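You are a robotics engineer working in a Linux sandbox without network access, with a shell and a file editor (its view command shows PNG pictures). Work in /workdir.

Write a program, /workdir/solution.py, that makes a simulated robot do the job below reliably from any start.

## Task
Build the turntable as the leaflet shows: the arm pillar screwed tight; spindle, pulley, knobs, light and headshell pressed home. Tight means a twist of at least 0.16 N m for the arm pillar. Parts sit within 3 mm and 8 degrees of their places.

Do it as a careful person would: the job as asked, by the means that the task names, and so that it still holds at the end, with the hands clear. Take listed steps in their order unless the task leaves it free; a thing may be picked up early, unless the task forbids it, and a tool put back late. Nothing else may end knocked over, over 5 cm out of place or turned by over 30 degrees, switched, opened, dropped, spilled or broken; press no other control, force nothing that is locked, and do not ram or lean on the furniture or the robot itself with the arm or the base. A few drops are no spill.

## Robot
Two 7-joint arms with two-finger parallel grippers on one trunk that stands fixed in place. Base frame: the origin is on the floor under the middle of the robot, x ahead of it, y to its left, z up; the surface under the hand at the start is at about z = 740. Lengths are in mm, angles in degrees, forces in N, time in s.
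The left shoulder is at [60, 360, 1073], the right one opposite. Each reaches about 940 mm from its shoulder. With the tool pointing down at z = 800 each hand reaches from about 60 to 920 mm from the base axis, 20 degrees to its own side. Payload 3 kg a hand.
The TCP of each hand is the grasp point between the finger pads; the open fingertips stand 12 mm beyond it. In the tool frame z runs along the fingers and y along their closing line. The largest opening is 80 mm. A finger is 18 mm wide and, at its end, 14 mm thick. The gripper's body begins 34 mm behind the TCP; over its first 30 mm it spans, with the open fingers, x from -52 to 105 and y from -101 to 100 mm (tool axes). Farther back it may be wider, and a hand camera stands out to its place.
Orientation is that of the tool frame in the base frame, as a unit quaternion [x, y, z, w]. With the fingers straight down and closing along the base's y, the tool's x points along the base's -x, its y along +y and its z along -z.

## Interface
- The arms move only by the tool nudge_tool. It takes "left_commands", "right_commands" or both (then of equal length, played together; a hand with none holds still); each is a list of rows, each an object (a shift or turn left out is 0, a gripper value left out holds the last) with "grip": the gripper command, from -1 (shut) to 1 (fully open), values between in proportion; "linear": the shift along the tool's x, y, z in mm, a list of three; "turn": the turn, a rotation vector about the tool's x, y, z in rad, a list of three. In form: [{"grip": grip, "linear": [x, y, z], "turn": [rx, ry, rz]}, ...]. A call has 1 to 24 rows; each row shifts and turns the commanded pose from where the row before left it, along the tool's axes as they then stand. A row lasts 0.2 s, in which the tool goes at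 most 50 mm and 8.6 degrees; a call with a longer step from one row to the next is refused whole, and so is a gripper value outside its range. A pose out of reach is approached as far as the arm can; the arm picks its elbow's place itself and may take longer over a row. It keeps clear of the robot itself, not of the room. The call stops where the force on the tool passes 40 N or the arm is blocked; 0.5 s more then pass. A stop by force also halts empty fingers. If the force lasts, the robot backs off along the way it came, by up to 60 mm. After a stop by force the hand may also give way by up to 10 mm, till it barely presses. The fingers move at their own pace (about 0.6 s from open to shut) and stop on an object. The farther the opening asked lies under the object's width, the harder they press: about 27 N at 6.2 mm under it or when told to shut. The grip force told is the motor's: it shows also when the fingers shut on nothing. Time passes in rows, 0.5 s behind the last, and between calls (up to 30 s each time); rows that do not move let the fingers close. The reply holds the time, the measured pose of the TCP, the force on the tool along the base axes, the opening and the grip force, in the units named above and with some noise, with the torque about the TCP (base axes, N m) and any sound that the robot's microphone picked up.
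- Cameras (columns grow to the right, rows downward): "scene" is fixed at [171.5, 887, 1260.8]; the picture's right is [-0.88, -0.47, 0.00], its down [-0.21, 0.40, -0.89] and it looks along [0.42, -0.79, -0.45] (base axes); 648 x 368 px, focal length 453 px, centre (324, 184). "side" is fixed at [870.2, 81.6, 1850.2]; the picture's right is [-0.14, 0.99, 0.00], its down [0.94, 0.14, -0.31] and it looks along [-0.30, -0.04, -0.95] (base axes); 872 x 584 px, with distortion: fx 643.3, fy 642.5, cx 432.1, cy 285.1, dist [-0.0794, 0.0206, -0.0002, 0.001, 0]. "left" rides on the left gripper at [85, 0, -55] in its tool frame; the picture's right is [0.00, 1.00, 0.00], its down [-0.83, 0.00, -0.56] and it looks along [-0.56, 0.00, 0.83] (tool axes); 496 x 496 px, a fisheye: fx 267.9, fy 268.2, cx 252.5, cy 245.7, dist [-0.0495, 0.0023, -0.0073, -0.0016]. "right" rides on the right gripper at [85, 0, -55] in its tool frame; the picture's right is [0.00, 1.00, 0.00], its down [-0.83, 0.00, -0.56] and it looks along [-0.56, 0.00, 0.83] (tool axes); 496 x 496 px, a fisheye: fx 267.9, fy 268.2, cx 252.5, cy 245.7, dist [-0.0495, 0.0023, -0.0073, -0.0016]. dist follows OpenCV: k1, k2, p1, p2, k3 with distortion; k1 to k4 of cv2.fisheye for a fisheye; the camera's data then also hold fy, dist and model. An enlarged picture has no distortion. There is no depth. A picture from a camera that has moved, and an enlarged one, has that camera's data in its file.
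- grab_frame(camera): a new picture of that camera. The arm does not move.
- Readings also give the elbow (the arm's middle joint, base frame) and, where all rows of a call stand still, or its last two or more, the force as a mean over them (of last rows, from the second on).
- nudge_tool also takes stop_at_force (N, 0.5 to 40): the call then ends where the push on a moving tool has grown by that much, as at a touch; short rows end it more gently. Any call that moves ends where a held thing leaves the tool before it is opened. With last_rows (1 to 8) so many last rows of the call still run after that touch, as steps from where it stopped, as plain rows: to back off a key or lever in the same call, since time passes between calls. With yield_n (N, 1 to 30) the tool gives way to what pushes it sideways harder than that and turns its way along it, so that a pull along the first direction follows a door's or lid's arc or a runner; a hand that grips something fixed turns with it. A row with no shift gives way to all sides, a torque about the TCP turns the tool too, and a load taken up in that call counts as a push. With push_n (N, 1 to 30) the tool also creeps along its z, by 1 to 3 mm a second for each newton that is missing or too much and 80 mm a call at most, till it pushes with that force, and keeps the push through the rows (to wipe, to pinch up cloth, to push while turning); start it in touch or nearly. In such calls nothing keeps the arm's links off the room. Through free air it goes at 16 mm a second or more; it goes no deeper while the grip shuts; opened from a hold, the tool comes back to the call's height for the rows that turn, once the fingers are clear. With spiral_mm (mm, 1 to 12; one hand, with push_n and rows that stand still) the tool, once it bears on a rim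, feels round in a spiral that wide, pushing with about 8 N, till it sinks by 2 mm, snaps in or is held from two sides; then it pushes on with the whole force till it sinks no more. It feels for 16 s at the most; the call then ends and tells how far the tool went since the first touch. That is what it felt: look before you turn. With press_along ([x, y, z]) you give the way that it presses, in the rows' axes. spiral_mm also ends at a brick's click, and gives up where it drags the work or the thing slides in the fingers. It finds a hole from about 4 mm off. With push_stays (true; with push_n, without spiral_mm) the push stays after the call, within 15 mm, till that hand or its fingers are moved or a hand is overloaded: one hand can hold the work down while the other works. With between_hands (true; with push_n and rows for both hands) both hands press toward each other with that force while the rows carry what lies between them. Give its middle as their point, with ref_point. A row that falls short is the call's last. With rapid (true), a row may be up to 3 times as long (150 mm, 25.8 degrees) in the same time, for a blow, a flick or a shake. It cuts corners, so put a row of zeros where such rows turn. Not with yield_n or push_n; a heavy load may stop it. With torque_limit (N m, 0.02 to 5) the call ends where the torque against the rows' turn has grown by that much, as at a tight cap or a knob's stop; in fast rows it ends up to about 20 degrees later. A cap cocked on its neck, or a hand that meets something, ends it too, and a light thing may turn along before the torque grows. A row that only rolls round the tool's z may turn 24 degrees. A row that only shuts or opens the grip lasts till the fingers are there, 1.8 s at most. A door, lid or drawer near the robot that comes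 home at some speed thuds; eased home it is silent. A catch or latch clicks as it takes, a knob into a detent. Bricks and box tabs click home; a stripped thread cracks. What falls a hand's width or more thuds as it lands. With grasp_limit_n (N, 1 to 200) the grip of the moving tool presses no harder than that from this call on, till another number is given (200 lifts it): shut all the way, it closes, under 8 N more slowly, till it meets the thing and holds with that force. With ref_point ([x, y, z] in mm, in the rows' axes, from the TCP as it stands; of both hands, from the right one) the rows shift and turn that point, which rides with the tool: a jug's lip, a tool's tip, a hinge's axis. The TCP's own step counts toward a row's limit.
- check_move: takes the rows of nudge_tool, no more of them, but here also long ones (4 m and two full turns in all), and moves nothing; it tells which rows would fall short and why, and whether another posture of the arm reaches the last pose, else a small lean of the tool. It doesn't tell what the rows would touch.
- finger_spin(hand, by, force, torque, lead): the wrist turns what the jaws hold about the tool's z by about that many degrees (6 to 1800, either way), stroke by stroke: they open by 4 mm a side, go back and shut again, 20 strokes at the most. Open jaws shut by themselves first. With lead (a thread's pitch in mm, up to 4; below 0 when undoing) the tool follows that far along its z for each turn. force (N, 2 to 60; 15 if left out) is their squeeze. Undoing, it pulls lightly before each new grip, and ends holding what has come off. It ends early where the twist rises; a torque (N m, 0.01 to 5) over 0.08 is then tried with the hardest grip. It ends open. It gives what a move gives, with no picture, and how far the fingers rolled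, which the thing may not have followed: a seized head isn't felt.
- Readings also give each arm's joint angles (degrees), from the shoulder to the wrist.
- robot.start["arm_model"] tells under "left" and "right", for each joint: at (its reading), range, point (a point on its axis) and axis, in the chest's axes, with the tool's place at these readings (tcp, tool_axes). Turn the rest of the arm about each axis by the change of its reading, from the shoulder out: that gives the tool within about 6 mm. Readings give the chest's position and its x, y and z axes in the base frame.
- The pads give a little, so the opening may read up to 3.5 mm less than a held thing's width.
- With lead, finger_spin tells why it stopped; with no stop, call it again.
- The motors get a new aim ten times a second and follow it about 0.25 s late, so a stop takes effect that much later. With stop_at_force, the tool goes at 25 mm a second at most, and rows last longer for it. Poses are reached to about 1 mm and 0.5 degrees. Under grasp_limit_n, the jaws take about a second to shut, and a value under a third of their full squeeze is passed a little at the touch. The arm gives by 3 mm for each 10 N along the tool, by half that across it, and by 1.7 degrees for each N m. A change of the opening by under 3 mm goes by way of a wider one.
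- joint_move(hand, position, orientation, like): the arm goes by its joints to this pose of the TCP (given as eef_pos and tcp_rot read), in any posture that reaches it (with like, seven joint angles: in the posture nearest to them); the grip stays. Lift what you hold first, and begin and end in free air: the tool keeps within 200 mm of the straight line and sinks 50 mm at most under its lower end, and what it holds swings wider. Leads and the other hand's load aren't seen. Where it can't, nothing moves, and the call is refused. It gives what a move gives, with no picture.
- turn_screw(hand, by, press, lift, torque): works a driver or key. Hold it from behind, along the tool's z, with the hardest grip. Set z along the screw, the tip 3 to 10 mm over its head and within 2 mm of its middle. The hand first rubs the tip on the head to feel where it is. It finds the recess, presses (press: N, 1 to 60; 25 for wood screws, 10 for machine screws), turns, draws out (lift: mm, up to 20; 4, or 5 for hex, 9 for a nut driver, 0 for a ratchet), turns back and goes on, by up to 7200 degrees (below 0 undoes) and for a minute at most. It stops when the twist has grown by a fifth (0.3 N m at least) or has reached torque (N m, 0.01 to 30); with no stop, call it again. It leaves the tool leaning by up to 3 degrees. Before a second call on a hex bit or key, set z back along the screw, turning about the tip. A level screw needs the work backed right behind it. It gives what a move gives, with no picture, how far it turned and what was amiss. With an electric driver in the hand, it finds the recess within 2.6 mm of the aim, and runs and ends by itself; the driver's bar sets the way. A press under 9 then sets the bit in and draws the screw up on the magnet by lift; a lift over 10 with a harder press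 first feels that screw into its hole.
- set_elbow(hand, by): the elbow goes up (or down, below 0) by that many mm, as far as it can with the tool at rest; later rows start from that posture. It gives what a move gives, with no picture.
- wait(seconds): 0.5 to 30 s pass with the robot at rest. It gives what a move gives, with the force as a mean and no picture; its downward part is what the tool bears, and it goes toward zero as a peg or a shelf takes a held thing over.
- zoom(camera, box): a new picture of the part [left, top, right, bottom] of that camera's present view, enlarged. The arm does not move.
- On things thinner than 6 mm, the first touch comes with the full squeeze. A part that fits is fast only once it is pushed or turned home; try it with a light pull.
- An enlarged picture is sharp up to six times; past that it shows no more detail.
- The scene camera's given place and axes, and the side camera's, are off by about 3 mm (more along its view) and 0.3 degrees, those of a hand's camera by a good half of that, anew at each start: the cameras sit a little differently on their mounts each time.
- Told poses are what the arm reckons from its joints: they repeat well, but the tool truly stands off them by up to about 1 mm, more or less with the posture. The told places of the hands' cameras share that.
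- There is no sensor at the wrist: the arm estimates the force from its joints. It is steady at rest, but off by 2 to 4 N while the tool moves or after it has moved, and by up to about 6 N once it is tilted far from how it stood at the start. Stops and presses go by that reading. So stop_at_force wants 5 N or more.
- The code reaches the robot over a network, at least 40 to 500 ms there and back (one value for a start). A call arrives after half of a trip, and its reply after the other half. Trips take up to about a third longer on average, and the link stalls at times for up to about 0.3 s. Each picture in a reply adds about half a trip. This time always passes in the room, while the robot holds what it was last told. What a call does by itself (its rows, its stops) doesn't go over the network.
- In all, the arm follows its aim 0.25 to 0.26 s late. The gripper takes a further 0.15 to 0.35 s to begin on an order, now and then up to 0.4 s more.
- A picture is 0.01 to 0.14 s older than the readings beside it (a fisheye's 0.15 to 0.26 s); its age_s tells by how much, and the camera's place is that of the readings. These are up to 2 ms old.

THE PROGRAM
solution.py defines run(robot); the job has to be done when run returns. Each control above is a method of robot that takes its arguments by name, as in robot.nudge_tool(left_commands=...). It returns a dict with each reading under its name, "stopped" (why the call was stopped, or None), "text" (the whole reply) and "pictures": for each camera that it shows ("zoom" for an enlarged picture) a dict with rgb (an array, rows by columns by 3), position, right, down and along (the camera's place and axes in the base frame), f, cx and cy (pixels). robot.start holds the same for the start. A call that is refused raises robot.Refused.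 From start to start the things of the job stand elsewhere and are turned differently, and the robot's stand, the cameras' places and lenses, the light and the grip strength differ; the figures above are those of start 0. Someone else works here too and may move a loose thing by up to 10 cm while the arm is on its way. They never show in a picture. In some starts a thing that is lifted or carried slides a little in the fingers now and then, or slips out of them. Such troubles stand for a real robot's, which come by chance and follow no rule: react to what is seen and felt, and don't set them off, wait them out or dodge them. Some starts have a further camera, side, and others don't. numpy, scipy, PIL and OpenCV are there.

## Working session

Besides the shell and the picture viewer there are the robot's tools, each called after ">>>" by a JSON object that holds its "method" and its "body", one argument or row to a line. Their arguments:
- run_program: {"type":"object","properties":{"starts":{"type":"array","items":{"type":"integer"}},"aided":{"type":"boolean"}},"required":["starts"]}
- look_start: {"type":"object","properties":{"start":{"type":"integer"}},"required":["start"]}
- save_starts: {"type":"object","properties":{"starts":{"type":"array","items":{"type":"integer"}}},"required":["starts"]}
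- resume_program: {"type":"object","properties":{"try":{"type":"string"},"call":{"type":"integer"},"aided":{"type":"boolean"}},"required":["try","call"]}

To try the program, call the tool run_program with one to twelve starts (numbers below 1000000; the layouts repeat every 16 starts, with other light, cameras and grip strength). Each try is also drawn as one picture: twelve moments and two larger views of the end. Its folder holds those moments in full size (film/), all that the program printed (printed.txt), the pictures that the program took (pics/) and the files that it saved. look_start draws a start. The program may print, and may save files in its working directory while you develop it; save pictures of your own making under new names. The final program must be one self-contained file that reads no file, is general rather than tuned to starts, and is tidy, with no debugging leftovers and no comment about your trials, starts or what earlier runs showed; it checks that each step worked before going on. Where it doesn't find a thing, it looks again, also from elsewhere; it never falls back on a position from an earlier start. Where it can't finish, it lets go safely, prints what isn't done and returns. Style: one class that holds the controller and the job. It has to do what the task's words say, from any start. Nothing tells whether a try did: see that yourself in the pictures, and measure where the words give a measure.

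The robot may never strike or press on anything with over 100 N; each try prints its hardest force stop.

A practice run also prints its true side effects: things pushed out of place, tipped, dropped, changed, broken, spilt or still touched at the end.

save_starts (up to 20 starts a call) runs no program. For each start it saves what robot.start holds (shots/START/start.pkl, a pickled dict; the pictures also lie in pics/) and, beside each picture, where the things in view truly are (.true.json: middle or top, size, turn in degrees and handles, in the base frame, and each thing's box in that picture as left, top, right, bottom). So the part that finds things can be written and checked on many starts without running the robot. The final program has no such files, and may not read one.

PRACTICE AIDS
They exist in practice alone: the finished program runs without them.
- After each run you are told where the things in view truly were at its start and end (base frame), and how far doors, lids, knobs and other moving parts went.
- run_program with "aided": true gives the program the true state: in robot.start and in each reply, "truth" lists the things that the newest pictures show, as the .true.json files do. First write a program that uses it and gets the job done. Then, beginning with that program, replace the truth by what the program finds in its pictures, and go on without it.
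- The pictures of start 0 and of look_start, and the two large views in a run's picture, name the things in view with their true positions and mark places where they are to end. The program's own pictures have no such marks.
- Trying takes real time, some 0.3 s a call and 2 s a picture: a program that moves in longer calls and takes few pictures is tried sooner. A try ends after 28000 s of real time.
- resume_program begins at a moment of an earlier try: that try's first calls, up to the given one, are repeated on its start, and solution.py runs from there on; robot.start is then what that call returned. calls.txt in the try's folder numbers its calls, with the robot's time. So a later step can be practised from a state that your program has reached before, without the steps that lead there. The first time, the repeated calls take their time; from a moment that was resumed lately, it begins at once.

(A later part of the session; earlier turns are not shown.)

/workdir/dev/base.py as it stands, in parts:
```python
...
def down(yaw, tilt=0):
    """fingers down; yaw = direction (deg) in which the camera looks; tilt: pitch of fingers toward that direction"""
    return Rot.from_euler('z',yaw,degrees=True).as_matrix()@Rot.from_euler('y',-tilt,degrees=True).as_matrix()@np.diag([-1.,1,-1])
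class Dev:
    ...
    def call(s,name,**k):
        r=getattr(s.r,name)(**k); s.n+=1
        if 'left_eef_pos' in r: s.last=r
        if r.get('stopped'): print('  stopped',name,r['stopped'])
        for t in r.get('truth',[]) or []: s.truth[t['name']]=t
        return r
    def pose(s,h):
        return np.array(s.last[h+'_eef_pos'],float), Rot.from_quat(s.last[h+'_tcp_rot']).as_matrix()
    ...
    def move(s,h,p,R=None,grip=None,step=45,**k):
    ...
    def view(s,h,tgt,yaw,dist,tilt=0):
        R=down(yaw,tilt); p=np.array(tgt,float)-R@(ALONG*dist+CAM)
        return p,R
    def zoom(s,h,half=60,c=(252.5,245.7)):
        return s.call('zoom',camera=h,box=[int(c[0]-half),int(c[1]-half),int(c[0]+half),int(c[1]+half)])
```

```bash
cd /workdir; head -40 runs/004_start0/printed.txt | cut -c1-200; grep move runs/004_start0/printed.txt | sed -n '20,52p' | cut -c1-200; ls runs/004_start0/pics | head -12; cat runs/004_start0/pics/006_zoom.json
cat > dev/mont.py <<'E'
import sys,glob,cv2,numpy as np
def mont(files,out,cols=3,size=None):
    ims=[cv2.imread(f) for f in files]
    h,w=ims[0].shape[:2] if size is None else (size,size)
    o=[]
    for f,i in zip(files,ims):
        k=min(w/i.shape[1],h/i.shape[0]); i=cv2.resize(i,None,fx=k,fy=k,interpolation=cv2.INTER_AREA if k<1 else cv2.INTER_CUBIC)
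        c=np.zeros((h,w,3),np.uint8); c[:i.shape[0],:i.shape[1]]=i[:h,:w]
        cv2.putText(c,f.split('/')[-1][:-4],(3,14),0,.5,(0,255,255),1); o.append(c)
    while len(o)%cols: o.append(np.zeros_like(o[0]))
    cv2.imwrite(out,np.vstack([np.hstack(o[i:i+cols]) for i in range(0,len(o),cols)]))
if __name__=='__main__':
    mont(sys.argv[4:],sys.argv[1],int(sys.argv[2]),int(sys.argv[3]) or None)
E
python3 dev/mont.py pics/m1.png 3 0 $(ls runs/004_start0/pics/*zoom.png | head -9); python3 dev/mont.py pics/m2.png 3 0 $(ls runs/004_start0/pics/*zoom.png | tail -12)
```

```text
1 move right [ 486.2 -202.6 1002.8] err [-0.4 -0.1  0. ] 0.0 F [0.7, 0.2, 0.7] w 79.9 [12.8, -10.9, 7.5, 141.7, 1.9, 49.2, 18.8]
time: 1.4
left_eef_pos: [514.8, 156.8, 1086.9]
left_tcp_rot: [0.0, 1.0, 0.0, 0.001]
left_ft_force: [-0.8, 0.2, -0.2]
left_moment: [-0.03, -0.12, 0.0]
left_grip_width: 79.9
left_gripper_force: 0.1
left_joint angles: [18.6, -9.1, 5.2, 126.6, 0.9, 62.4, 23.4]
left_elbow: [87.0, 343.0, 1398.1]
right_eef_pos: [485.8, -202.7, 1002.8]
right_tcp_rot: [-0.001, 1.0, 0.0, 0.0]
right_ft_force: [0.7, 0.2, 0.7]
right_moment: [-0.2, 0.1, -0.01]
right_grip_width: 79.9
right_gripper_force: 0.0
right_joint angles: [12.8, -10.9, 7.5, 141.7, 1.9, 49.2, 18.8]
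right_elbow: [78.0, -345.1, 1399.1]
right joints allow a turn about the tool's z of: [100.0, -230.0]
chest position: [0.1, -0.0, 1073.0]
chest axes: [[1.0, 0.0, 0.0], [0.0, 1.0, 0.0], [0.0, 0.0, 1.0]] dict_keys([])
2 move left [ 400.  450. 1100.] err [-0.1 -0.3  0.2] 0.32 F [1.9, -0.8, 1.5] w 79.9 [2.6, -38.3, -15.3, 148.8, -9.9, 68.6, -6.0]
3 move right [ 486.  -202.8  930. ] err [-0.5 -0.3  1. ] 0.16 F [-0.5, 1.9, 2.0] w 79.9 [12.4, -2.8, 7.8, 145.4, 0.7, 37.5, 19.7]
4 move right [ 457.4 -278.   930. ] err [ 0.1  0.5 -1. ] 0.28 F [0.6, 2.9, 0.6] w 79.9 [8.7, -10.2, 3.0, 154.3, 1.2, 35.8, 10.6]
5 move right [ 457.4 -278.   835.6] err [ 0.4 -0.8  0.8] 0.16 F [-0.4, 0.9, 1.0] w 79.9 [8.2, 5.9, 3.1, 155.0, -0.9, 19.2, 12.1]
headshell 0 0 4.82 times; it has an f, cx and cy of its own 1.2984299659729004
7 move right [ 457.8 -278.8  930. ] err [-1.1  0.2 -1. ] 0.28 F [-0.2, 1.2, 0.5] w 79.9 [8.4, -10.2, 3.4, 154.2, 0.8, 36.2, 11.1]
8 move right [ 456.9 -308.5  930. ] err [ 0.6 -0.1  0.9] 0.42 F [-0.7, 2.1, 0.4] w 79.9 [23.1, -13.6, -18.8, 158.8, 19.5, 28.9, -82.5]
9 move right [ 456.9 -308.5  829.9] err [-1.2  0.3 -0.4] 0.43 F [-0.8, 0.3, 2.5] w 79.9 [30.1, 7.3, -19.1, 154.9, 55.8, 18.3, -111.7]
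headshell 70 15 4.82 times; it has an f, cx and cy of its own 1.3251018524169922
11 move right [ 455.7 -308.2  930. ] err [ 0.2 -0.1  0.3] 0.25 F [0.0, 0.8, 0.5] w 79.9 [24.6, -13.9, -20.5, 159.0, 17.7, 29.2, -80.2]
12 move right [ 451.8 -249.9  930. ] err [ 0.7  0.2 -0.6] 0.25 F [1.1, 1.6, 0.4] w 79.9 [-23.0, -14.3, 44.0, 155.8, -9.6, 32.4, 88.4]
13 move right [ 451.8 -249.9  829.9] err [0.  0.7 0.7] 0.41 F [0.1, 1.6, 0.7] w 79.9 [-0.4, 7.7, 14.8, 153.0, -47.8, 22.1, 119.3]
headshell -60 15 4.82 times; it has an f, cx and cy of its own 1.2392487525939941
15 move right [ 451.8 -249.2  930. ] err [ 0.2 -0.3  0.3] 0.41 F [1.4, 2.5, -0.2] w 79.9 [2.1, -11.0, 17.2, 155.2, -20.3, 34.1, 95.7]
16 move right [ 366.4 -266.   930. ] err [-0.5  0.5 -0.7] 0.47 F [1.2, 0.0, 0.0] w 79.9 [21.2, -26.3, -5.0, 169.2, -3.3, 36.8, 19.2]
17 move right [ 366.4 -266.   850.6] err [-0.1 -1.1  0.3] 0.43 F [0.4, 1.0, 0.6] w 79.9 [21.1, -8.3, -4.9, 170.2, -3.3, 18.5, 19.4]
stylus light 0 0 3.98 times; it has an f, cx and cy of its own 1.1743526458740234
19 move right [ 366.3 -267.1  930. ] err [ 0.2  0.6 -0.8] 0.23 F [-0.5, 0.3, -0.6] w 79.9 [20.4, -26.1, -4.0, 169.0, -3.5, 37.2, 19.6]
20 move right [ 365.9 -296.5  930. ] err [-0.3 -0.1  0.5] 0.31 F [-0.8, 2.2, 0.9] w 79.9 [45.0, -41.5, -52.8, 173.5, -33.3, 33.9, -43.5]
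25 move right [ 360.8 -237.9  844.9] err [  4.3 -47.9  85.3] 106.48 F [-0.4, -0.7, -0.1] w 79.9 [53.5, -49.7, -63.3, 173.7, -58.8, 37.7, -0.1]
27 move right [ 365.1 -285.8  930. ] err [0.  0.  0.2] 0.0 F [-0.2, -0.7, 0.0] w 79.9 [53.5, -49.7, -63.3, 173.7, -58.8, 37.7, -0.1]
28 move right [ 642.4 -279.   930. ] err [-0.4 -0.8  0.3] 0.34 F [-0.8, 0.5, 0.2] w 79.9 [131.8, -31.6, -120.1, 116.6, -35.4, 51.9, 31.3]
29 move right [ 642.4 -279.   836.6] err [ 0.7 -0.5  0. ] 0.26 F [0.4, 1.1, 0.2] w 79.9 [139.7, -40.9, -130.5, 115.9, -45.0, 44.4, 36.8]
31 move right [ 643.1 -279.5  930. ] err [-0.4  0.6 -0.2] 0.11 F [0.6, 1.0, 0.0] w 79.9 [132.0, -31.8, -120.1, 116.4, -35.1, 51.9, 31.1]
32 move right [ 641.9 -309.5  930. ] err [-0.  -0.3  0.4] 0.35 F [-0.6, 0.5, 1.1] w 79.9 [111.7, -48.0, -105.0, 120.7, -45.6, 47.6, -39.3]
33 move right [ 641.9 -309.5  830.9] err [ 0.1  0.5 -1.3] 0.11 F [-0.2, 1.1, 1.8] w 79.9 [120.2, -54.2, -118.6, 119.8, -54.9, 38.4, -36.0]
35 move right [ 642. -309.  930.] err [ 0.3 -0.4  0.2] 0.0 F [-0.6, 0.9, 0.6] w 79.9 [111.5, -48.3, -104.8, 120.9, -45.9, 47.4, -39.1]
36 move right [ 636.8 -250.9  930. ] err [ 0.7 -0.3  0.9] 0.53 F [0.7, 1.2, 0.8] w 79.9 [148.4, -22.9, -132.8, 119.3, -42.5, 48.5, 102.8]
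37 move right [ 636.8 -250.9  830.9] err [-0.6 -0.1 -0.3] 0.13 F [0.3, 1.5, 0.1] w 79.9 [150.1, -37.3, -135.8, 117.7, -61.0, 45.7, 115.5]
39 move right [ 636.2 -251.   930. ] err [-0.5  0.2 -0.3] 0.25 F [0.2, 1.2, -0.2] w 79.9 [142.1, -26.1, -125.6, 119.2, -47.9, 51.0, 105.9]
40 move right [ 625.4 -158.   930. ] err [-0.1 -0.8  0.3] 0.43 F [0.3, 0.1, -0.3] w 79.9 [139.7, -41.4, -112.8, 112.4, -45.8, 58.8, 48.4]
41 move right [ 625.4 -158.   866.6] err [ 0.3  1.4 -0.9] 0.34 F [-0.1, 0.5, 0.5] w 79.9 [144.3, -46.5, -119.6, 112.7, -52.1, 53.4, 52.0]
43 move right [ 625.7 -156.6  930. ] err [-0.3 -0.9  0.1] 0.16 F [-0.6, 1.4, -0.6] w 79.9 [139.5, -41.7, -112.4, 112.5, -46.4, 58.7, 49.0]
44 move right [ 624.9 -188.5  930. ] err [ 0.2 -0.2  0.4] 0.32 F [-0.4, 1.9, 0.7] w 79.9 [121.5, -56.5, -100.8, 120.2, -58.4, 51.3, -20.5]
45 move right [ 624.9 -188.5  860.9] err [-0.3  1.2 -0.8] 0.54 F [0.3, 0.1, 0.7] w 79.9 [126.6, -59.4, -110.0, 119.7, -64.7, 45.1, -17.5]
47 move right [ 624.6 -187.3  930. ] err [-0.1 -0.6  0.1] 0.0 F [-0.2, 0.6, 0.1] w 79.9 [121.8, -55.7, -101.2, 120.4, -57.8, 50.9, -19.8]
48 move right [ 619.8 -129.9  930. ] err [-0.3  0.3  0.1] 0.2 F [0.7, -0.1, 1.1] w 79.9 [155.0, -32.4, -124.0, 112.3, -50.4, 59.0, 117.5]
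49 move right [ 619.8 -129.9  860.9] err [ 0.4 -0.5  9.3] 0.31 F [1.0, 0.8, 1.2] w 79.9 [163.8, -35.0, -135.4, 112.7, -52.0, 52.1, 119.4]
51 move right [ 620.2 -130.4  930. ] err [ 0.4 -0.6  0.6] 0.61 F [0.3, 1.6, -0.9] w 79.9 [157.1, -30.8, -126.9, 112.3, -47.4, 57.8, 115.1]
52 move right [ 620.5 -218.   930. ] err [ 0.1 -0.5  0.5] 0.46 F [-0.2, 1.8, -0.5] w 79.9 [130.2, -38.5, -110.6, 117.6, -44.5, 56.2, 42.9]
53 move right [ 620.5 -218.   883.4] err [ 0.   0.5 -0.8] 0.49 F [-0.5, 1.2, 0.7] w 79.9 [134.6, -42.2, -116.7, 117.8, -49.3, 52.3, 46.4]
55 move right [ 620.5 -217.5  930. ] err [-0.2 -0.2  0.5] 0.11 F [0.0, 0.8, -0.8] w 79.9 [130.3, -38.5, -110.5, 117.6, -44.7, 56.2, 43.9]
56 move right [ 629.1 -269.8  930. ] err [-0.   0.7 -0.2] 0.38 F [-0.6, 0.6, 1.5] w 79.9 [112.0, -55.3, -100.3, 122.2, -55.8, 51.3, -29.4]
57 move right [ 629.1 -269.8  872.5] err [ 0.2 -0.1 -0.4] 0.25 F [-1.0, 0.4, 1.2] w 79.9 [116.0, -58.0, -108.0, 121.9, -60.6, 46.1, -28.1]
59 move right [ 629.3 -269.9  930. ] err [ 0.1 -0.6  0.4] 0.19 F [-0.3, 1.7, -0.2] w 79.9 [111.8, -55.1, -100.3, 122.2, -54.9, 51.1, -29.8]
60 move right [ 620.4 -170.3  930. ] err [0.7 0.4 0.4] 0.43 F [0.7, 0.2, 0.8] w 79.9 [150.0, -29.6, -123.7, 115.8, -49.3, 56.3, 114.4]
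61 move right [ 620.4 -170.3  872.5] err [-0.8  0.6  0. ] 0.38 F [-0.5, 1.4, 1.5] w 79.9 [154.7, -34.9, -130.0, 116.2, -55.6, 52.2, 118.5]
63 move right [ 619.6 -169.7  930. ] err [ 0.6 -0.9  0. ] 0.1 F [1.0, 0.2, -1.3] w 79.9 [149.7, -29.4, -123.6, 116.2, -49.3, 56.0, 113.7]
64 move right [ 811.4 -265.   930. ] err [ 0.3 -0.8  0. ] 0.49 F [-1.0, 0.9, 0.7] w 79.9 [155.1, -62.6, -122.8, 65.0, -49.7, 76.2, 26.7]
65 move right [ 811.4 -265.   851.6] err [ 0.2  0.  -0.2] 0.62 F [-0.2, 1.0, 1.0] w 79.9 [156.4, -66.9, -127.6, 67.1, -52.1, 68.6, 28.4]
67 move right [ 811.6 -265.   930. ] err [ 0.2  0.2 -0.9] 0.0 F [0.2, 0.7, 0.1] w 79.9 [155.2, -61.6, -123.8, 66.4, -49.8, 74.9, 27.6]
68 move right [ 810.9 -295.5  930. ] err [-0.1  0.1  1. ] 0.45 F [-1.1, 1.1, 0.5] w 79.9 [139.2, -69.5, -108.9, 75.5, -53.9, 67.2, -44.9]
000_left.json
000_left.png
000_right.json
000_right.png
000_scene.json
000_scene.png
000_side.json
000_side.png
007_zoom.json
007_zoom.png
012_zoom.json
012_zoom.pngcat: runs/004_start0/pics/006_zoom.json: No such file or directory
```

View /workdir/pics/m1.png

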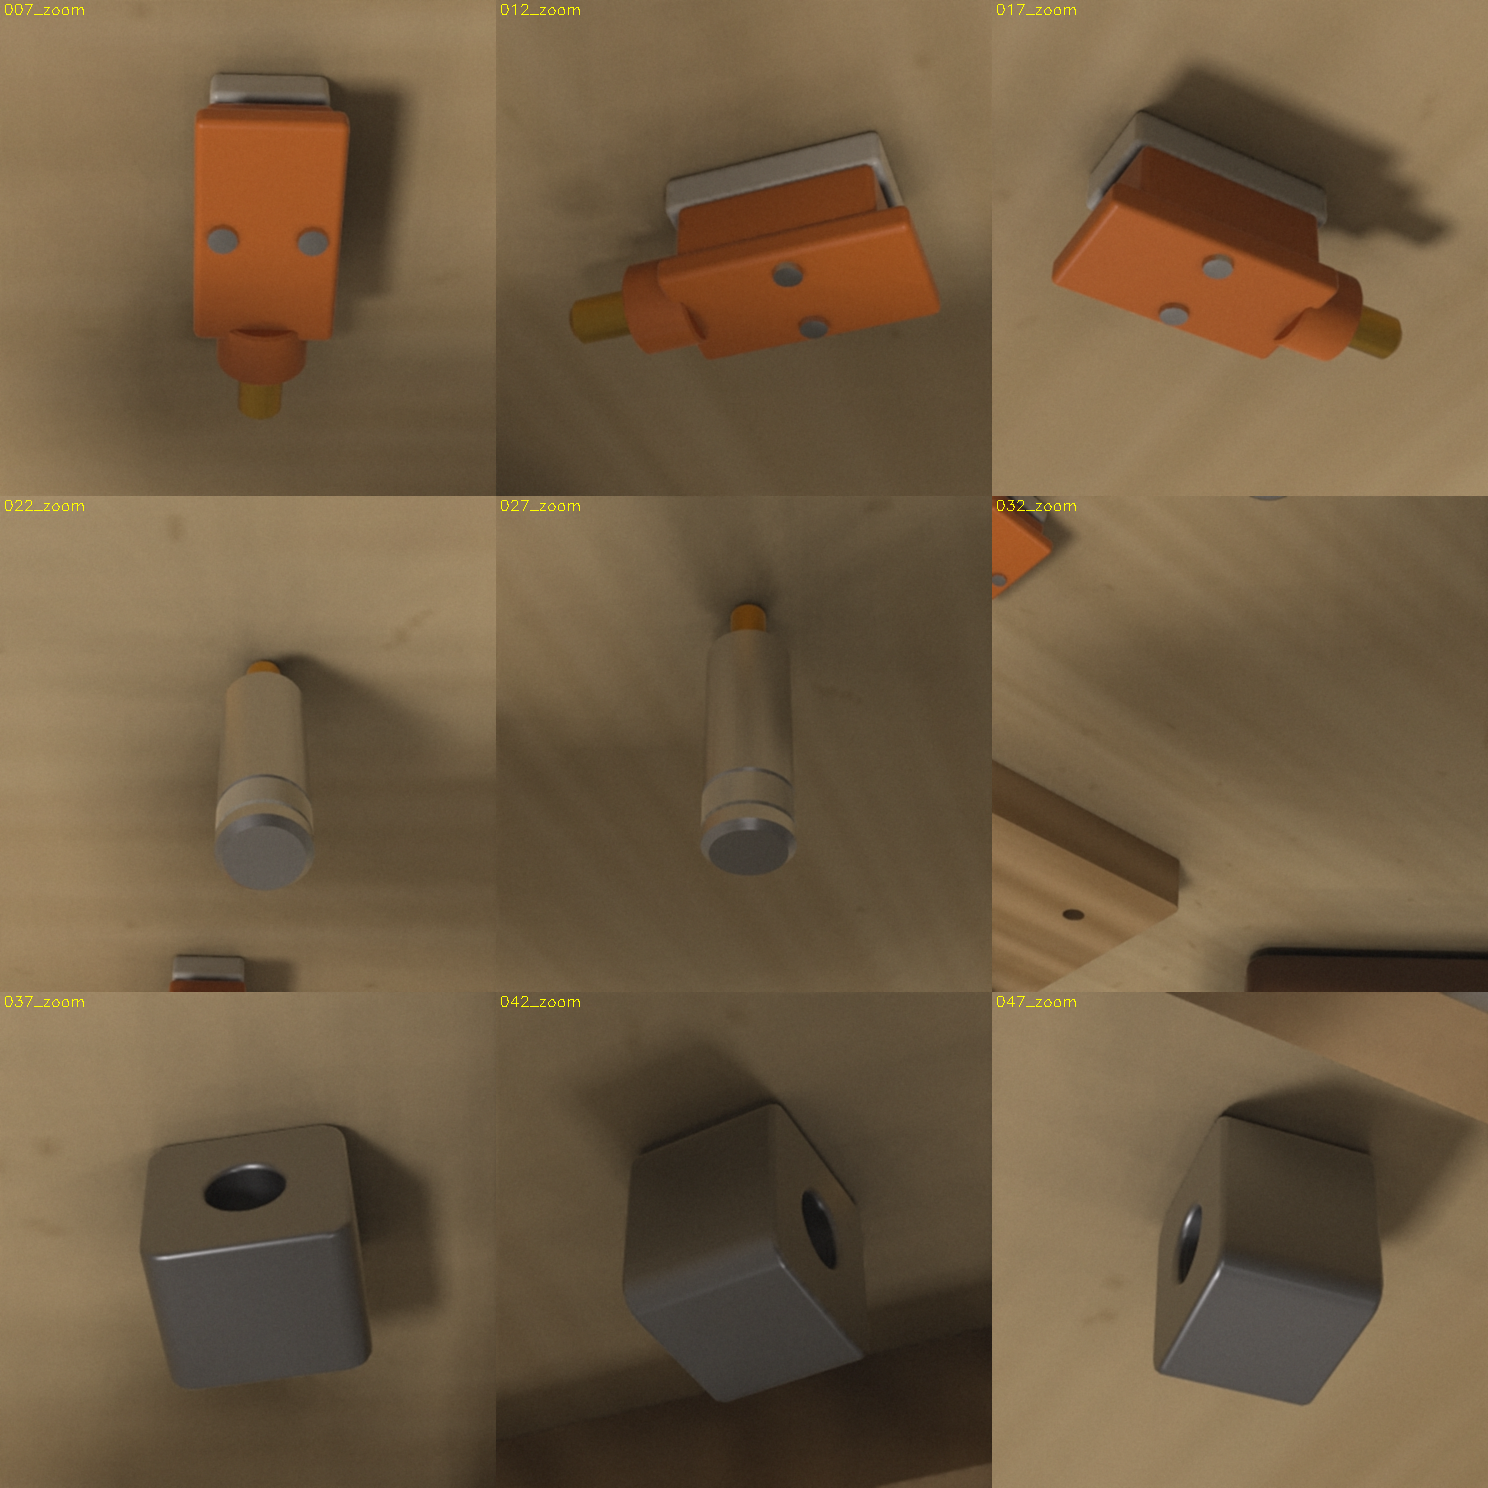

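View /workdir/pics/m2.png

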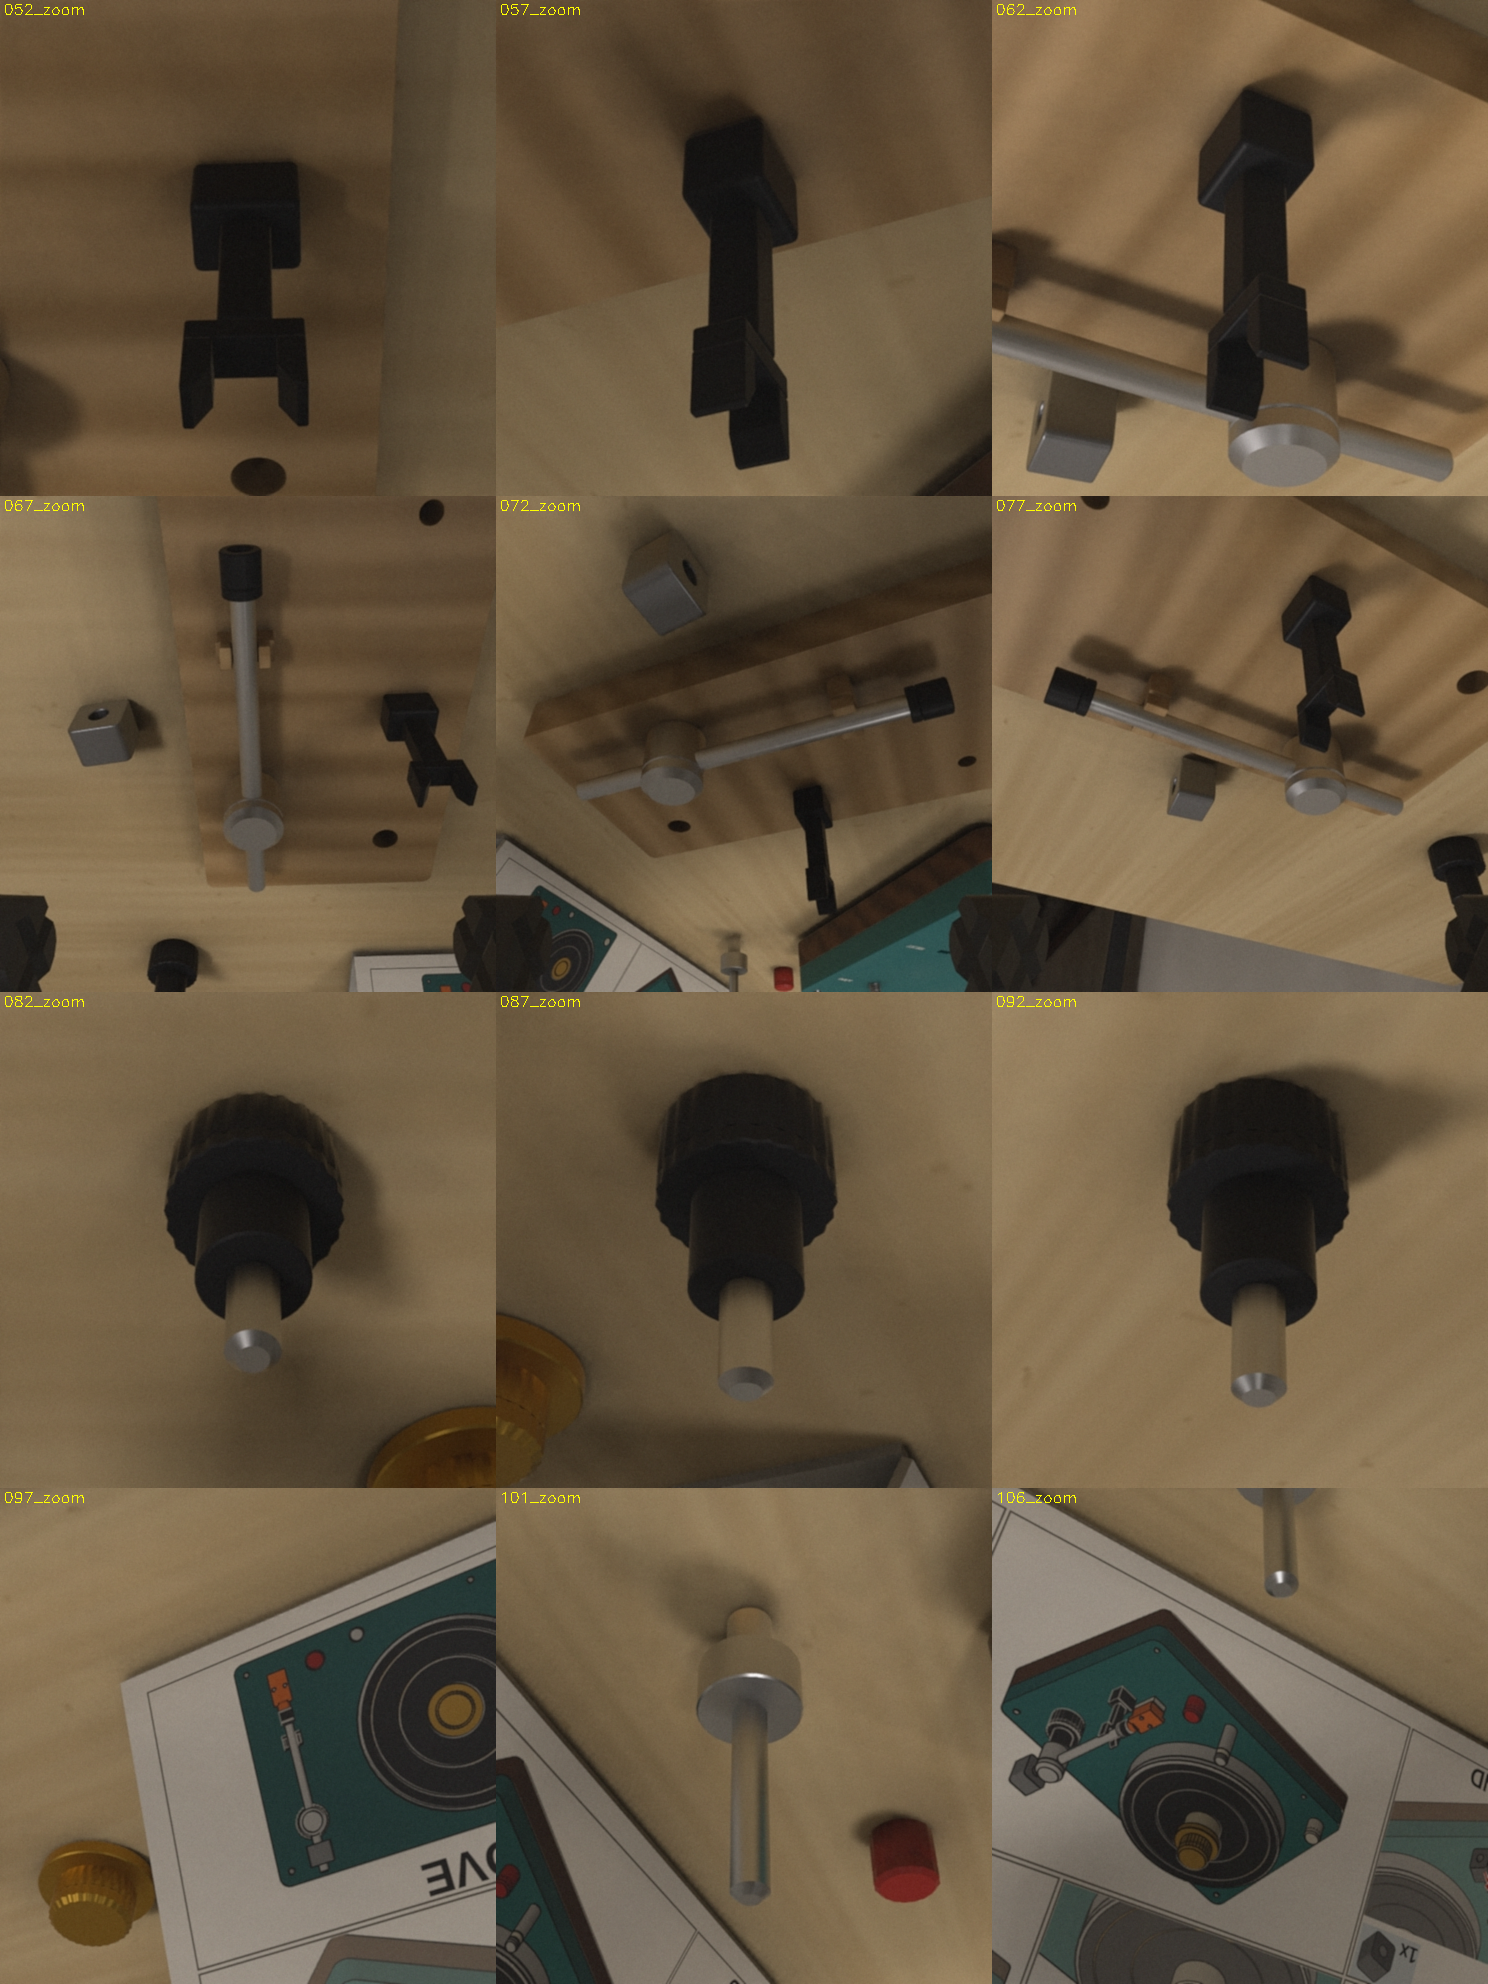

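```bash
cd /workdir; cat > dev/t2.py <<'E'
def run(robot):
    d=Dev(robot)
    d.move('right',[450,-450,1100],down(0))
    h='left'
    for n,dist,half in (('platter',230,110),('idler wheel',170,45),('motor pulley',170,42),('volume knob',170,42),('pitch knob',170,42)):
        c=d.truth[n]['centre']
        for yaw,tilt in ((0,0),(-50,15)):
            p,R=d.view(h,c,yaw,dist,tilt)
            p0,_=d.pose(h)
            d.move(h,[p[0],p[1],900],R)
            d.move(h,p,R)
            r=d.zoom(h,half)
    c=np.array([535,93,785.])
    for yaw,tilt in ((0,-15),(-90,-15),(-45,10)):
        p,R=d.view(h,c,yaw,300,tilt)
        d.move(h,p,R)
        r=d.zoom(h,150)
        for dx in(-1,1):
            for dy in (-1,1):
                d.zoom(h,75,(252+dx*70,246+dy*70))
    d.move(h,[550,200,900],down(0))
    print('fine')
    for v in ([0,0,0],[0,0,0],[.2,0,0],[.2,0,0],[.2,0,0],[.2,0,0],[.2,0,0],[-.2,0,0],[-.2,0,0],[-.2,0,0],[-.2,0,0],[-.2,0,0],[0,1,0],[0,1,0],[0,-1,0],[0,-1,0],[0,0,10],[0,0,-10],[0,0,10],[0,0,-10],[30,0,0],[0,0,0],[-30,0,0],[0,0,0]):
        r=d.call('nudge_tool',left_commands=[{'linear':v}])
        print(v,r['time'],r['left_eef_pos'],r['left_tcp_rot'],r['left_ft_force'])
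    r=d.call('wait',seconds=2);print(r['time'],r['left_eef_pos'],r['left_tcp_rot'],r['left_ft_force'])
    r=robot.check_move(left_commands=[{'linear':[-500,0,0]}]); print(r)
    r=robot.check_move(left_commands=[{'linear':[-50,0,0]}]); print(r)
    r=robot.check_move(left_commands=[{'turn':[0,0,3.0]},{'turn':[0,0,-6.0]}]); print(r)
E
cat dev/base.py dev/t2.py > solution.py
```

```text
(no output)
```

>>> {"method": "run_program", "body": {
  "starts": [0],
  "aided": true
}}

```text
start 0: the program ran to its end; ended at 84 s after 78 calls; force stops 0; side effects: none; picture: runs/005_start0/film.png
truly, at the start (base frame, mm): turntable plinth middle [535.0, 93.0, 769.0], turned -46.0 degrees; idler wheel middle [664.0, 411.0, 747.0], turned 103.0 degrees; platter middle [484.0, 367.0, 760.0], turned 1.0 degrees; record weight middle [902.0, -217.0, 751.0], turned -22.0 degrees; arm rest middle [636.0, -158.0, 781.0], turned -88.0 degrees; tonearm middle [648.0, -218.0, 773.0], turned -88.0 degrees; counterweight middle [653.0, -279.0, 751.0], turned -81.0 degrees; spindle middle [753.0, 46.0, 776.0], turned -27.0 degrees; motor pulley middle [821.0, 356.0, 748.0], turned 66.0 degrees; arm pillar middle [822.0, -265.0, 766.0], turned -86.0 degrees; headshell middle [468.0, -278.0, 750.0], turned -92.0 degrees; stylus light middle [377.0, -266.0, 765.0], turned 149.0 degrees; volume knob middle [535.0, 486.0, 749.0], turned 21.0 degrees; pitch knob middle [739.0, 141.0, 749.0], turned -165.0 degrees; turntable parts holder middle [638.0, -188.0, 757.0], turned -88.0 degrees
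truly, at the end (base frame, mm): turntable plinth middle [535.0, 93.0, 769.0], turned -46.0 degrees; idler wheel middle [664.0, 411.0, 747.0], turned 103.0 degrees; platter middle [484.0, 367.0, 760.0], turned 1.0 degrees; record weight middle [902.0, -217.0, 751.0], turned -22.0 degrees; arm rest middle [636.0, -158.0, 781.0], turned -88.0 degrees; tonearm middle [648.0, -218.0, 773.0], turned -88.0 degrees; counterweight middle [653.0, -279.0, 751.0], turned -81.0 degrees; spindle middle [753.0, 46.0, 776.0], turned -27.0 degrees; motor pulley middle [821.0, 356.0, 748.0], turned 66.0 degrees; arm pillar middle [822.0, -265.0, 766.0], turned -86.0 degrees; headshell middle [468.0, -278.0, 750.0], turned -92.0 degrees; stylus light middle [377.0, -266.0, 765.0], turned 149.0 degrees; volume knob middle [535.0, 486.0, 749.0], turned 21.0 degrees; pitch knob middle [739.0, 141.0, 749.0], turned -165.0 degrees; leaflet middle [906.0, 58.0, 873.0], turned -88.0 degrees; yellow filter middle [535.0, 555.0, 748.0], turned -90.0 degrees
 'left hand would fall short': 'row 2 (row 2: joint 2, 7 at its end (1 is at the shoulder); short by 1.0 mm and 23.0 degrees; another posture of the arm reaches the last pose)', 'truth': [{'name': 'turntable plinth', 'centre': [535.0, 93.0, 769.0], 'size': [280.0, 210.0, 58.0], 'yaw': -46.0, 'tilt': 0, 'foot_top_z': [740.0, 798.0]}, {'name': 'idler wheel', 'centre': [664.0, 411.0, 747.0], 'size': [39.0, 39.0, 15.0], 'yaw': 103.0, 'tilt': 0, 'foot_top_z': [740.0, 755.0]}, {'name': 'platter', 'centre': [484.0, 367.0, 760.0], 'size': [165.0, 165.0, 40.0], 'yaw': 1.0, 'tilt': 0, 'foot_top_z': [740.0, 780.0], 'handles': [[484.0, 367.0, 772.0]]}, {'name': 'record weight', 'centre': [902.0, -217.0, 751.0], 'size': [44.0, 44.0, 22.0], 'yaw': -22.0,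 'tilt': 0, 'foot_top_z': [740.0, 762.0]}, {'name': 'arm rest', 'centre': [636.0, -158.0, 781.0], 'size': [18.0, 14.0, 66.0], 'yaw': -88.0, 'tilt': 0, 'foot_top_z': [748.0, 814.0]}, {'name': 'tonearm', 'centre': [648.0, -218.0, 773.0], 'size': [24.0, 26.0, 149.0], 'yaw': -88.0, 'tilt': 90, 'foot_top_z': [760.0, 786.0]}, {'name': 'counterweight', 'centre': [653.0, -279.0, 751.0], 'size': [22.0, 22.0, 18.0], 'yaw': -81.0, 'tilt': 90, 'foot_top_z': [740.0, 762.0]}, {'name': 'spindle', 'centre': [753.0, 46.0, 776.0], 'size': [22.0, 22.0, 72.0], 'yaw': -27.0, 'tilt': 0, 'foot_top_z': [740.0, 812.0]}, {'name': 'motor pulley', 'centre': [821.0, 356.0, 748.0], 'size': [16.0, 16.0, 15.0], 'yaw': 66.0, 'tilt': 0, 'foot_top_z': [740.0, 755.0]}, {'name': 'arm pillar', 'centre': [822.0, -265.0, 766.0], 'size': [30.0, 30.0, 52.0], 'yaw': -86.0, 'tilt': 0, 'foot_top_z': [740.0, 792.0]}, {'name': 'headshell', 'centre': [468.0, -278.0, 750.0], 'size': [18.0, 21.0, 47.0], 'yaw': -92.0, 'tilt': 90, 'foot_top_z': [740.0, 761.0]}, {'name': 'stylus light', 'centre': [377.0, -266.0, 765.0], 'size': [14.0, 14.0, 51.0], 'yaw': 149.0, 'tilt': 0, 'foot_top_z': [740.0, 791.0]}, {'name': 'volume knob', 'centre': [535.0, 486.0, 749.0], 'size': [19.0, 19.0, 18.0], 'yaw': 21.0, 'tilt': 0, 'foot_top_z': [740.0, 758.0]}, {'name': 'pitch knob', 'centre': [739.0, 141.0, 749.0], 'size': [19.0, 19.0, 18.0], 'yaw': -165.0, 'tilt': 0, 'foot_top_z': [740.0, 758.0]}, {'name': 'leaflet', 'centre': [906.0, 58.0, 873.0], 'size': [420.0, 193.0, 265.0], 'yaw': -88.0, 'tilt': 0, 'foot_top_z': [740.0, 1005.0]}, {'name': 'yellow filter', 'centre': [535.0, 555.0, 748.0], 'size': [32.0, 32.0, 17.0], 'yaw': -90.0, 'tilt': 0, 'foot_top_z': [740.0, 757.0]}], 'pictures': {}}
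```

```bash
cd /workdir; sed -n '/fine/,$p' runs/005_start0/printed.txt | cut -c1-330;  python3 dev/mont.py pics/m1.png 5 400 $(ls runs/005_start0/pics/*zoom.png | head -10); python3 dev/mont.py pics/m2.png 3 0 $(ls runs/005_start0/pics/*zoom.png | sed -n '11,15p;21p');  ls runs/005_start0/pics/*zoom.png | xargs -n1 basename | tr '\n' ' '; cat $(ls runs/005_start0/pics/*zoom.json | sed -n 12p)
```

```text
fine
[0, 0, 0] 58.5 [550.3, 200.0, 899.6] [0.003, 1.0, -0.001, -0.002] [2.5, -0.1, 1.0]
[0, 0, 0] 59.5 [550.3, 200.0, 899.6] [0.003, 1.0, -0.001, -0.002] [2.5, 0.1, 0.8]
[0.2, 0, 0] 60.5 [550.3, 200.0, 899.6] [0.003, 1.0, -0.001, -0.002] [2.2, 0.2, 0.9]
[0.2, 0, 0] 61.4 [550.3, 200.0, 899.6] [0.003, 1.0, -0.001, -0.002] [2.4, 0.3, 0.8]
[0.2, 0, 0] 62.4 [550.3, 200.0, 899.6] [0.003, 1.0, -0.001, -0.002] [2.2, 0.2, 0.9]
[0.2, 0, 0] 63.4 [550.3, 200.0, 899.6] [0.003, 1.0, -0.001, -0.002] [1.9, 0.2, 0.9]
[0.2, 0, 0] 64.3 [549.7, 200.5, 899.4] [0.003, 1.0, -0.001, -0.002] [2.9, 0.9, 0.8]
[-0.2, 0, 0] 65.3 [549.7, 200.3, 899.3] [0.003, 1.0, -0.001, -0.002] [2.7, 0.9, 0.3]
[-0.2, 0, 0] 66.2 [549.7, 200.3, 899.3] [0.003, 1.0, -0.001, -0.002] [2.6, 0.5, 0.4]
[-0.2, 0, 0] 67.2 [549.7, 200.3, 899.3] [0.003, 1.0, -0.001, -0.002] [2.5, 0.5, 0.5]
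[-0.2, 0, 0] 68.2 [549.7, 200.3, 899.3] [0.003, 1.0, -0.001, -0.002] [2.7, 0.7, 0.5]
[-0.2, 0, 0] 69.1 [549.7, 200.3, 899.3] [0.003, 1.0, -0.001, -0.002] [2.5, 0.8, 0.3]
[0, 1, 0] 70.1 [550.7, 200.8, 899.4] [0.003, 1.0, -0.001, -0.003] [2.1, 1.0, 0.0]
[0, 1, 0] 71.0 [550.1, 201.9, 899.6] [0.003, 1.0, -0.001, -0.002] [2.3, -0.1, 0.8]
[0, -1, 0] 72.0 [550.1, 201.8, 899.6] [0.003, 1.0, -0.001, -0.002] [2.4, -0.1, 0.6]
[0, -1, 0] 73.0 [550.6, 200.9, 899.2] [0.003, 1.0, -0.001, -0.003] [2.5, -0.1, 0.2]
[0, 0, 10] 74.0 [549.8, 200.3, 889.3] [0.002, 1.0, -0.001, -0.002] [1.6, 0.9, 0.8]
[0, 0, -10] 74.9 [550.2, 200.8, 899.4] [0.002, 1.0, -0.001, -0.002] [1.0, 0.9, 0.2]
[0, 0, 10] 75.9 [550.0, 200.3, 889.8] [0.003, 1.0, -0.001, -0.002] [0.4, -1.5, 1.9]
[0, 0, -10] 76.8 [550.1, 200.8, 899.5] [0.002, 1.0, -0.001, -0.002] [0.9, 0.0, 1.9]
[30, 0, 0] 77.8 [519.9, 200.3, 899.0] [0.003, 1.0, 0.0, -0.001] [1.5, -0.2, -0.2]
[0, 0, 0] 78.8 [520.1, 200.3, 899.4] [0.003, 1.0, -0.001, -0.003] [2.1, 0.0, 0.2]
[-30, 0, 0] 79.7 [550.3, 200.0, 899.7] [0.003, 1.0, -0.001, -0.003] [1.8, -2.3, 1.1]
[0, 0, 0] 80.7 [550.4, 200.0, 899.4] [0.003, 1.0, -0.001, -0.003] [2.5, -2.1, 0.9]
83.5 [550.4, 200.0, 899.5] [0.003, 1.0, -0.001, -0.002] [2.0, -2.1, 0.9]
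{'stopped': None, 'text': 'left hand would fall short: row 1 (row 1: the arm is stretched; short by 201.0 mm and 0.0 degrees; no clear posture reaches the last pose from here)', 'left hand would fall short': 'row 1 (row 1: the arm is stretched; short by 201.0 mm and 0.0 degrees; no clear posture reaches the last pose from here)'
{'stopped': None, 'text': 'every row is in reach', 'every row is in reach': '', 'truth': [{'name': 'turntable plinth', 'centre': [535.0, 93.0, 769.0], 'size': [280.0, 210.0, 58.0], 'yaw': -46.0, 'tilt': 0, 'foot_top_z': [740.0, 798.0]}, {'name': 'idler wheel', 'centre': [664.0, 411.0, 747.0], 'size': [39.0, 39.0, 15.0], 'yaw': 1
{'stopped': None, 'text': 'left hand would fall short: row 2 (row 2: joint 2, 7 at its end (1 is at the shoulder); short by 1.0 mm and 23.0 degrees; another posture of the arm reaches the last pose)', 'left hand would fall short': 'row 2 (row 2: joint 2, 7 at its end (1 is at the shoulder); short by 1.0 mm and 23.0 degrees; anot
005_zoom.png 008_zoom.png 012_zoom.png 016_zoom.png 019_zoom.png 023_zoom.png 026_zoom.png 030_zoom.png 034_zoom.png 038_zoom.png 040_zoom.png 041_zoom.png 042_zoom.png 043_zoom.png 044_zoom.png 047_zoom.png 048_zoom.png 049_zoom.png 050_zoom.png 051_zoom.png 053_zoom.png 054_zoom.png 055_zoom.png 057_zoom.png 058_zoom.png {"position": [435.5, 93.5, 1068.3], "right": [0.0047, 1.0, 0.0001], "down": [0.944, -0.0045, 0.3298], "along": [0.3298, -0.0015, -0.944], "f": 673.7, "cx": 483.0, "cy": 480.1, "age_s": 0.173}
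```

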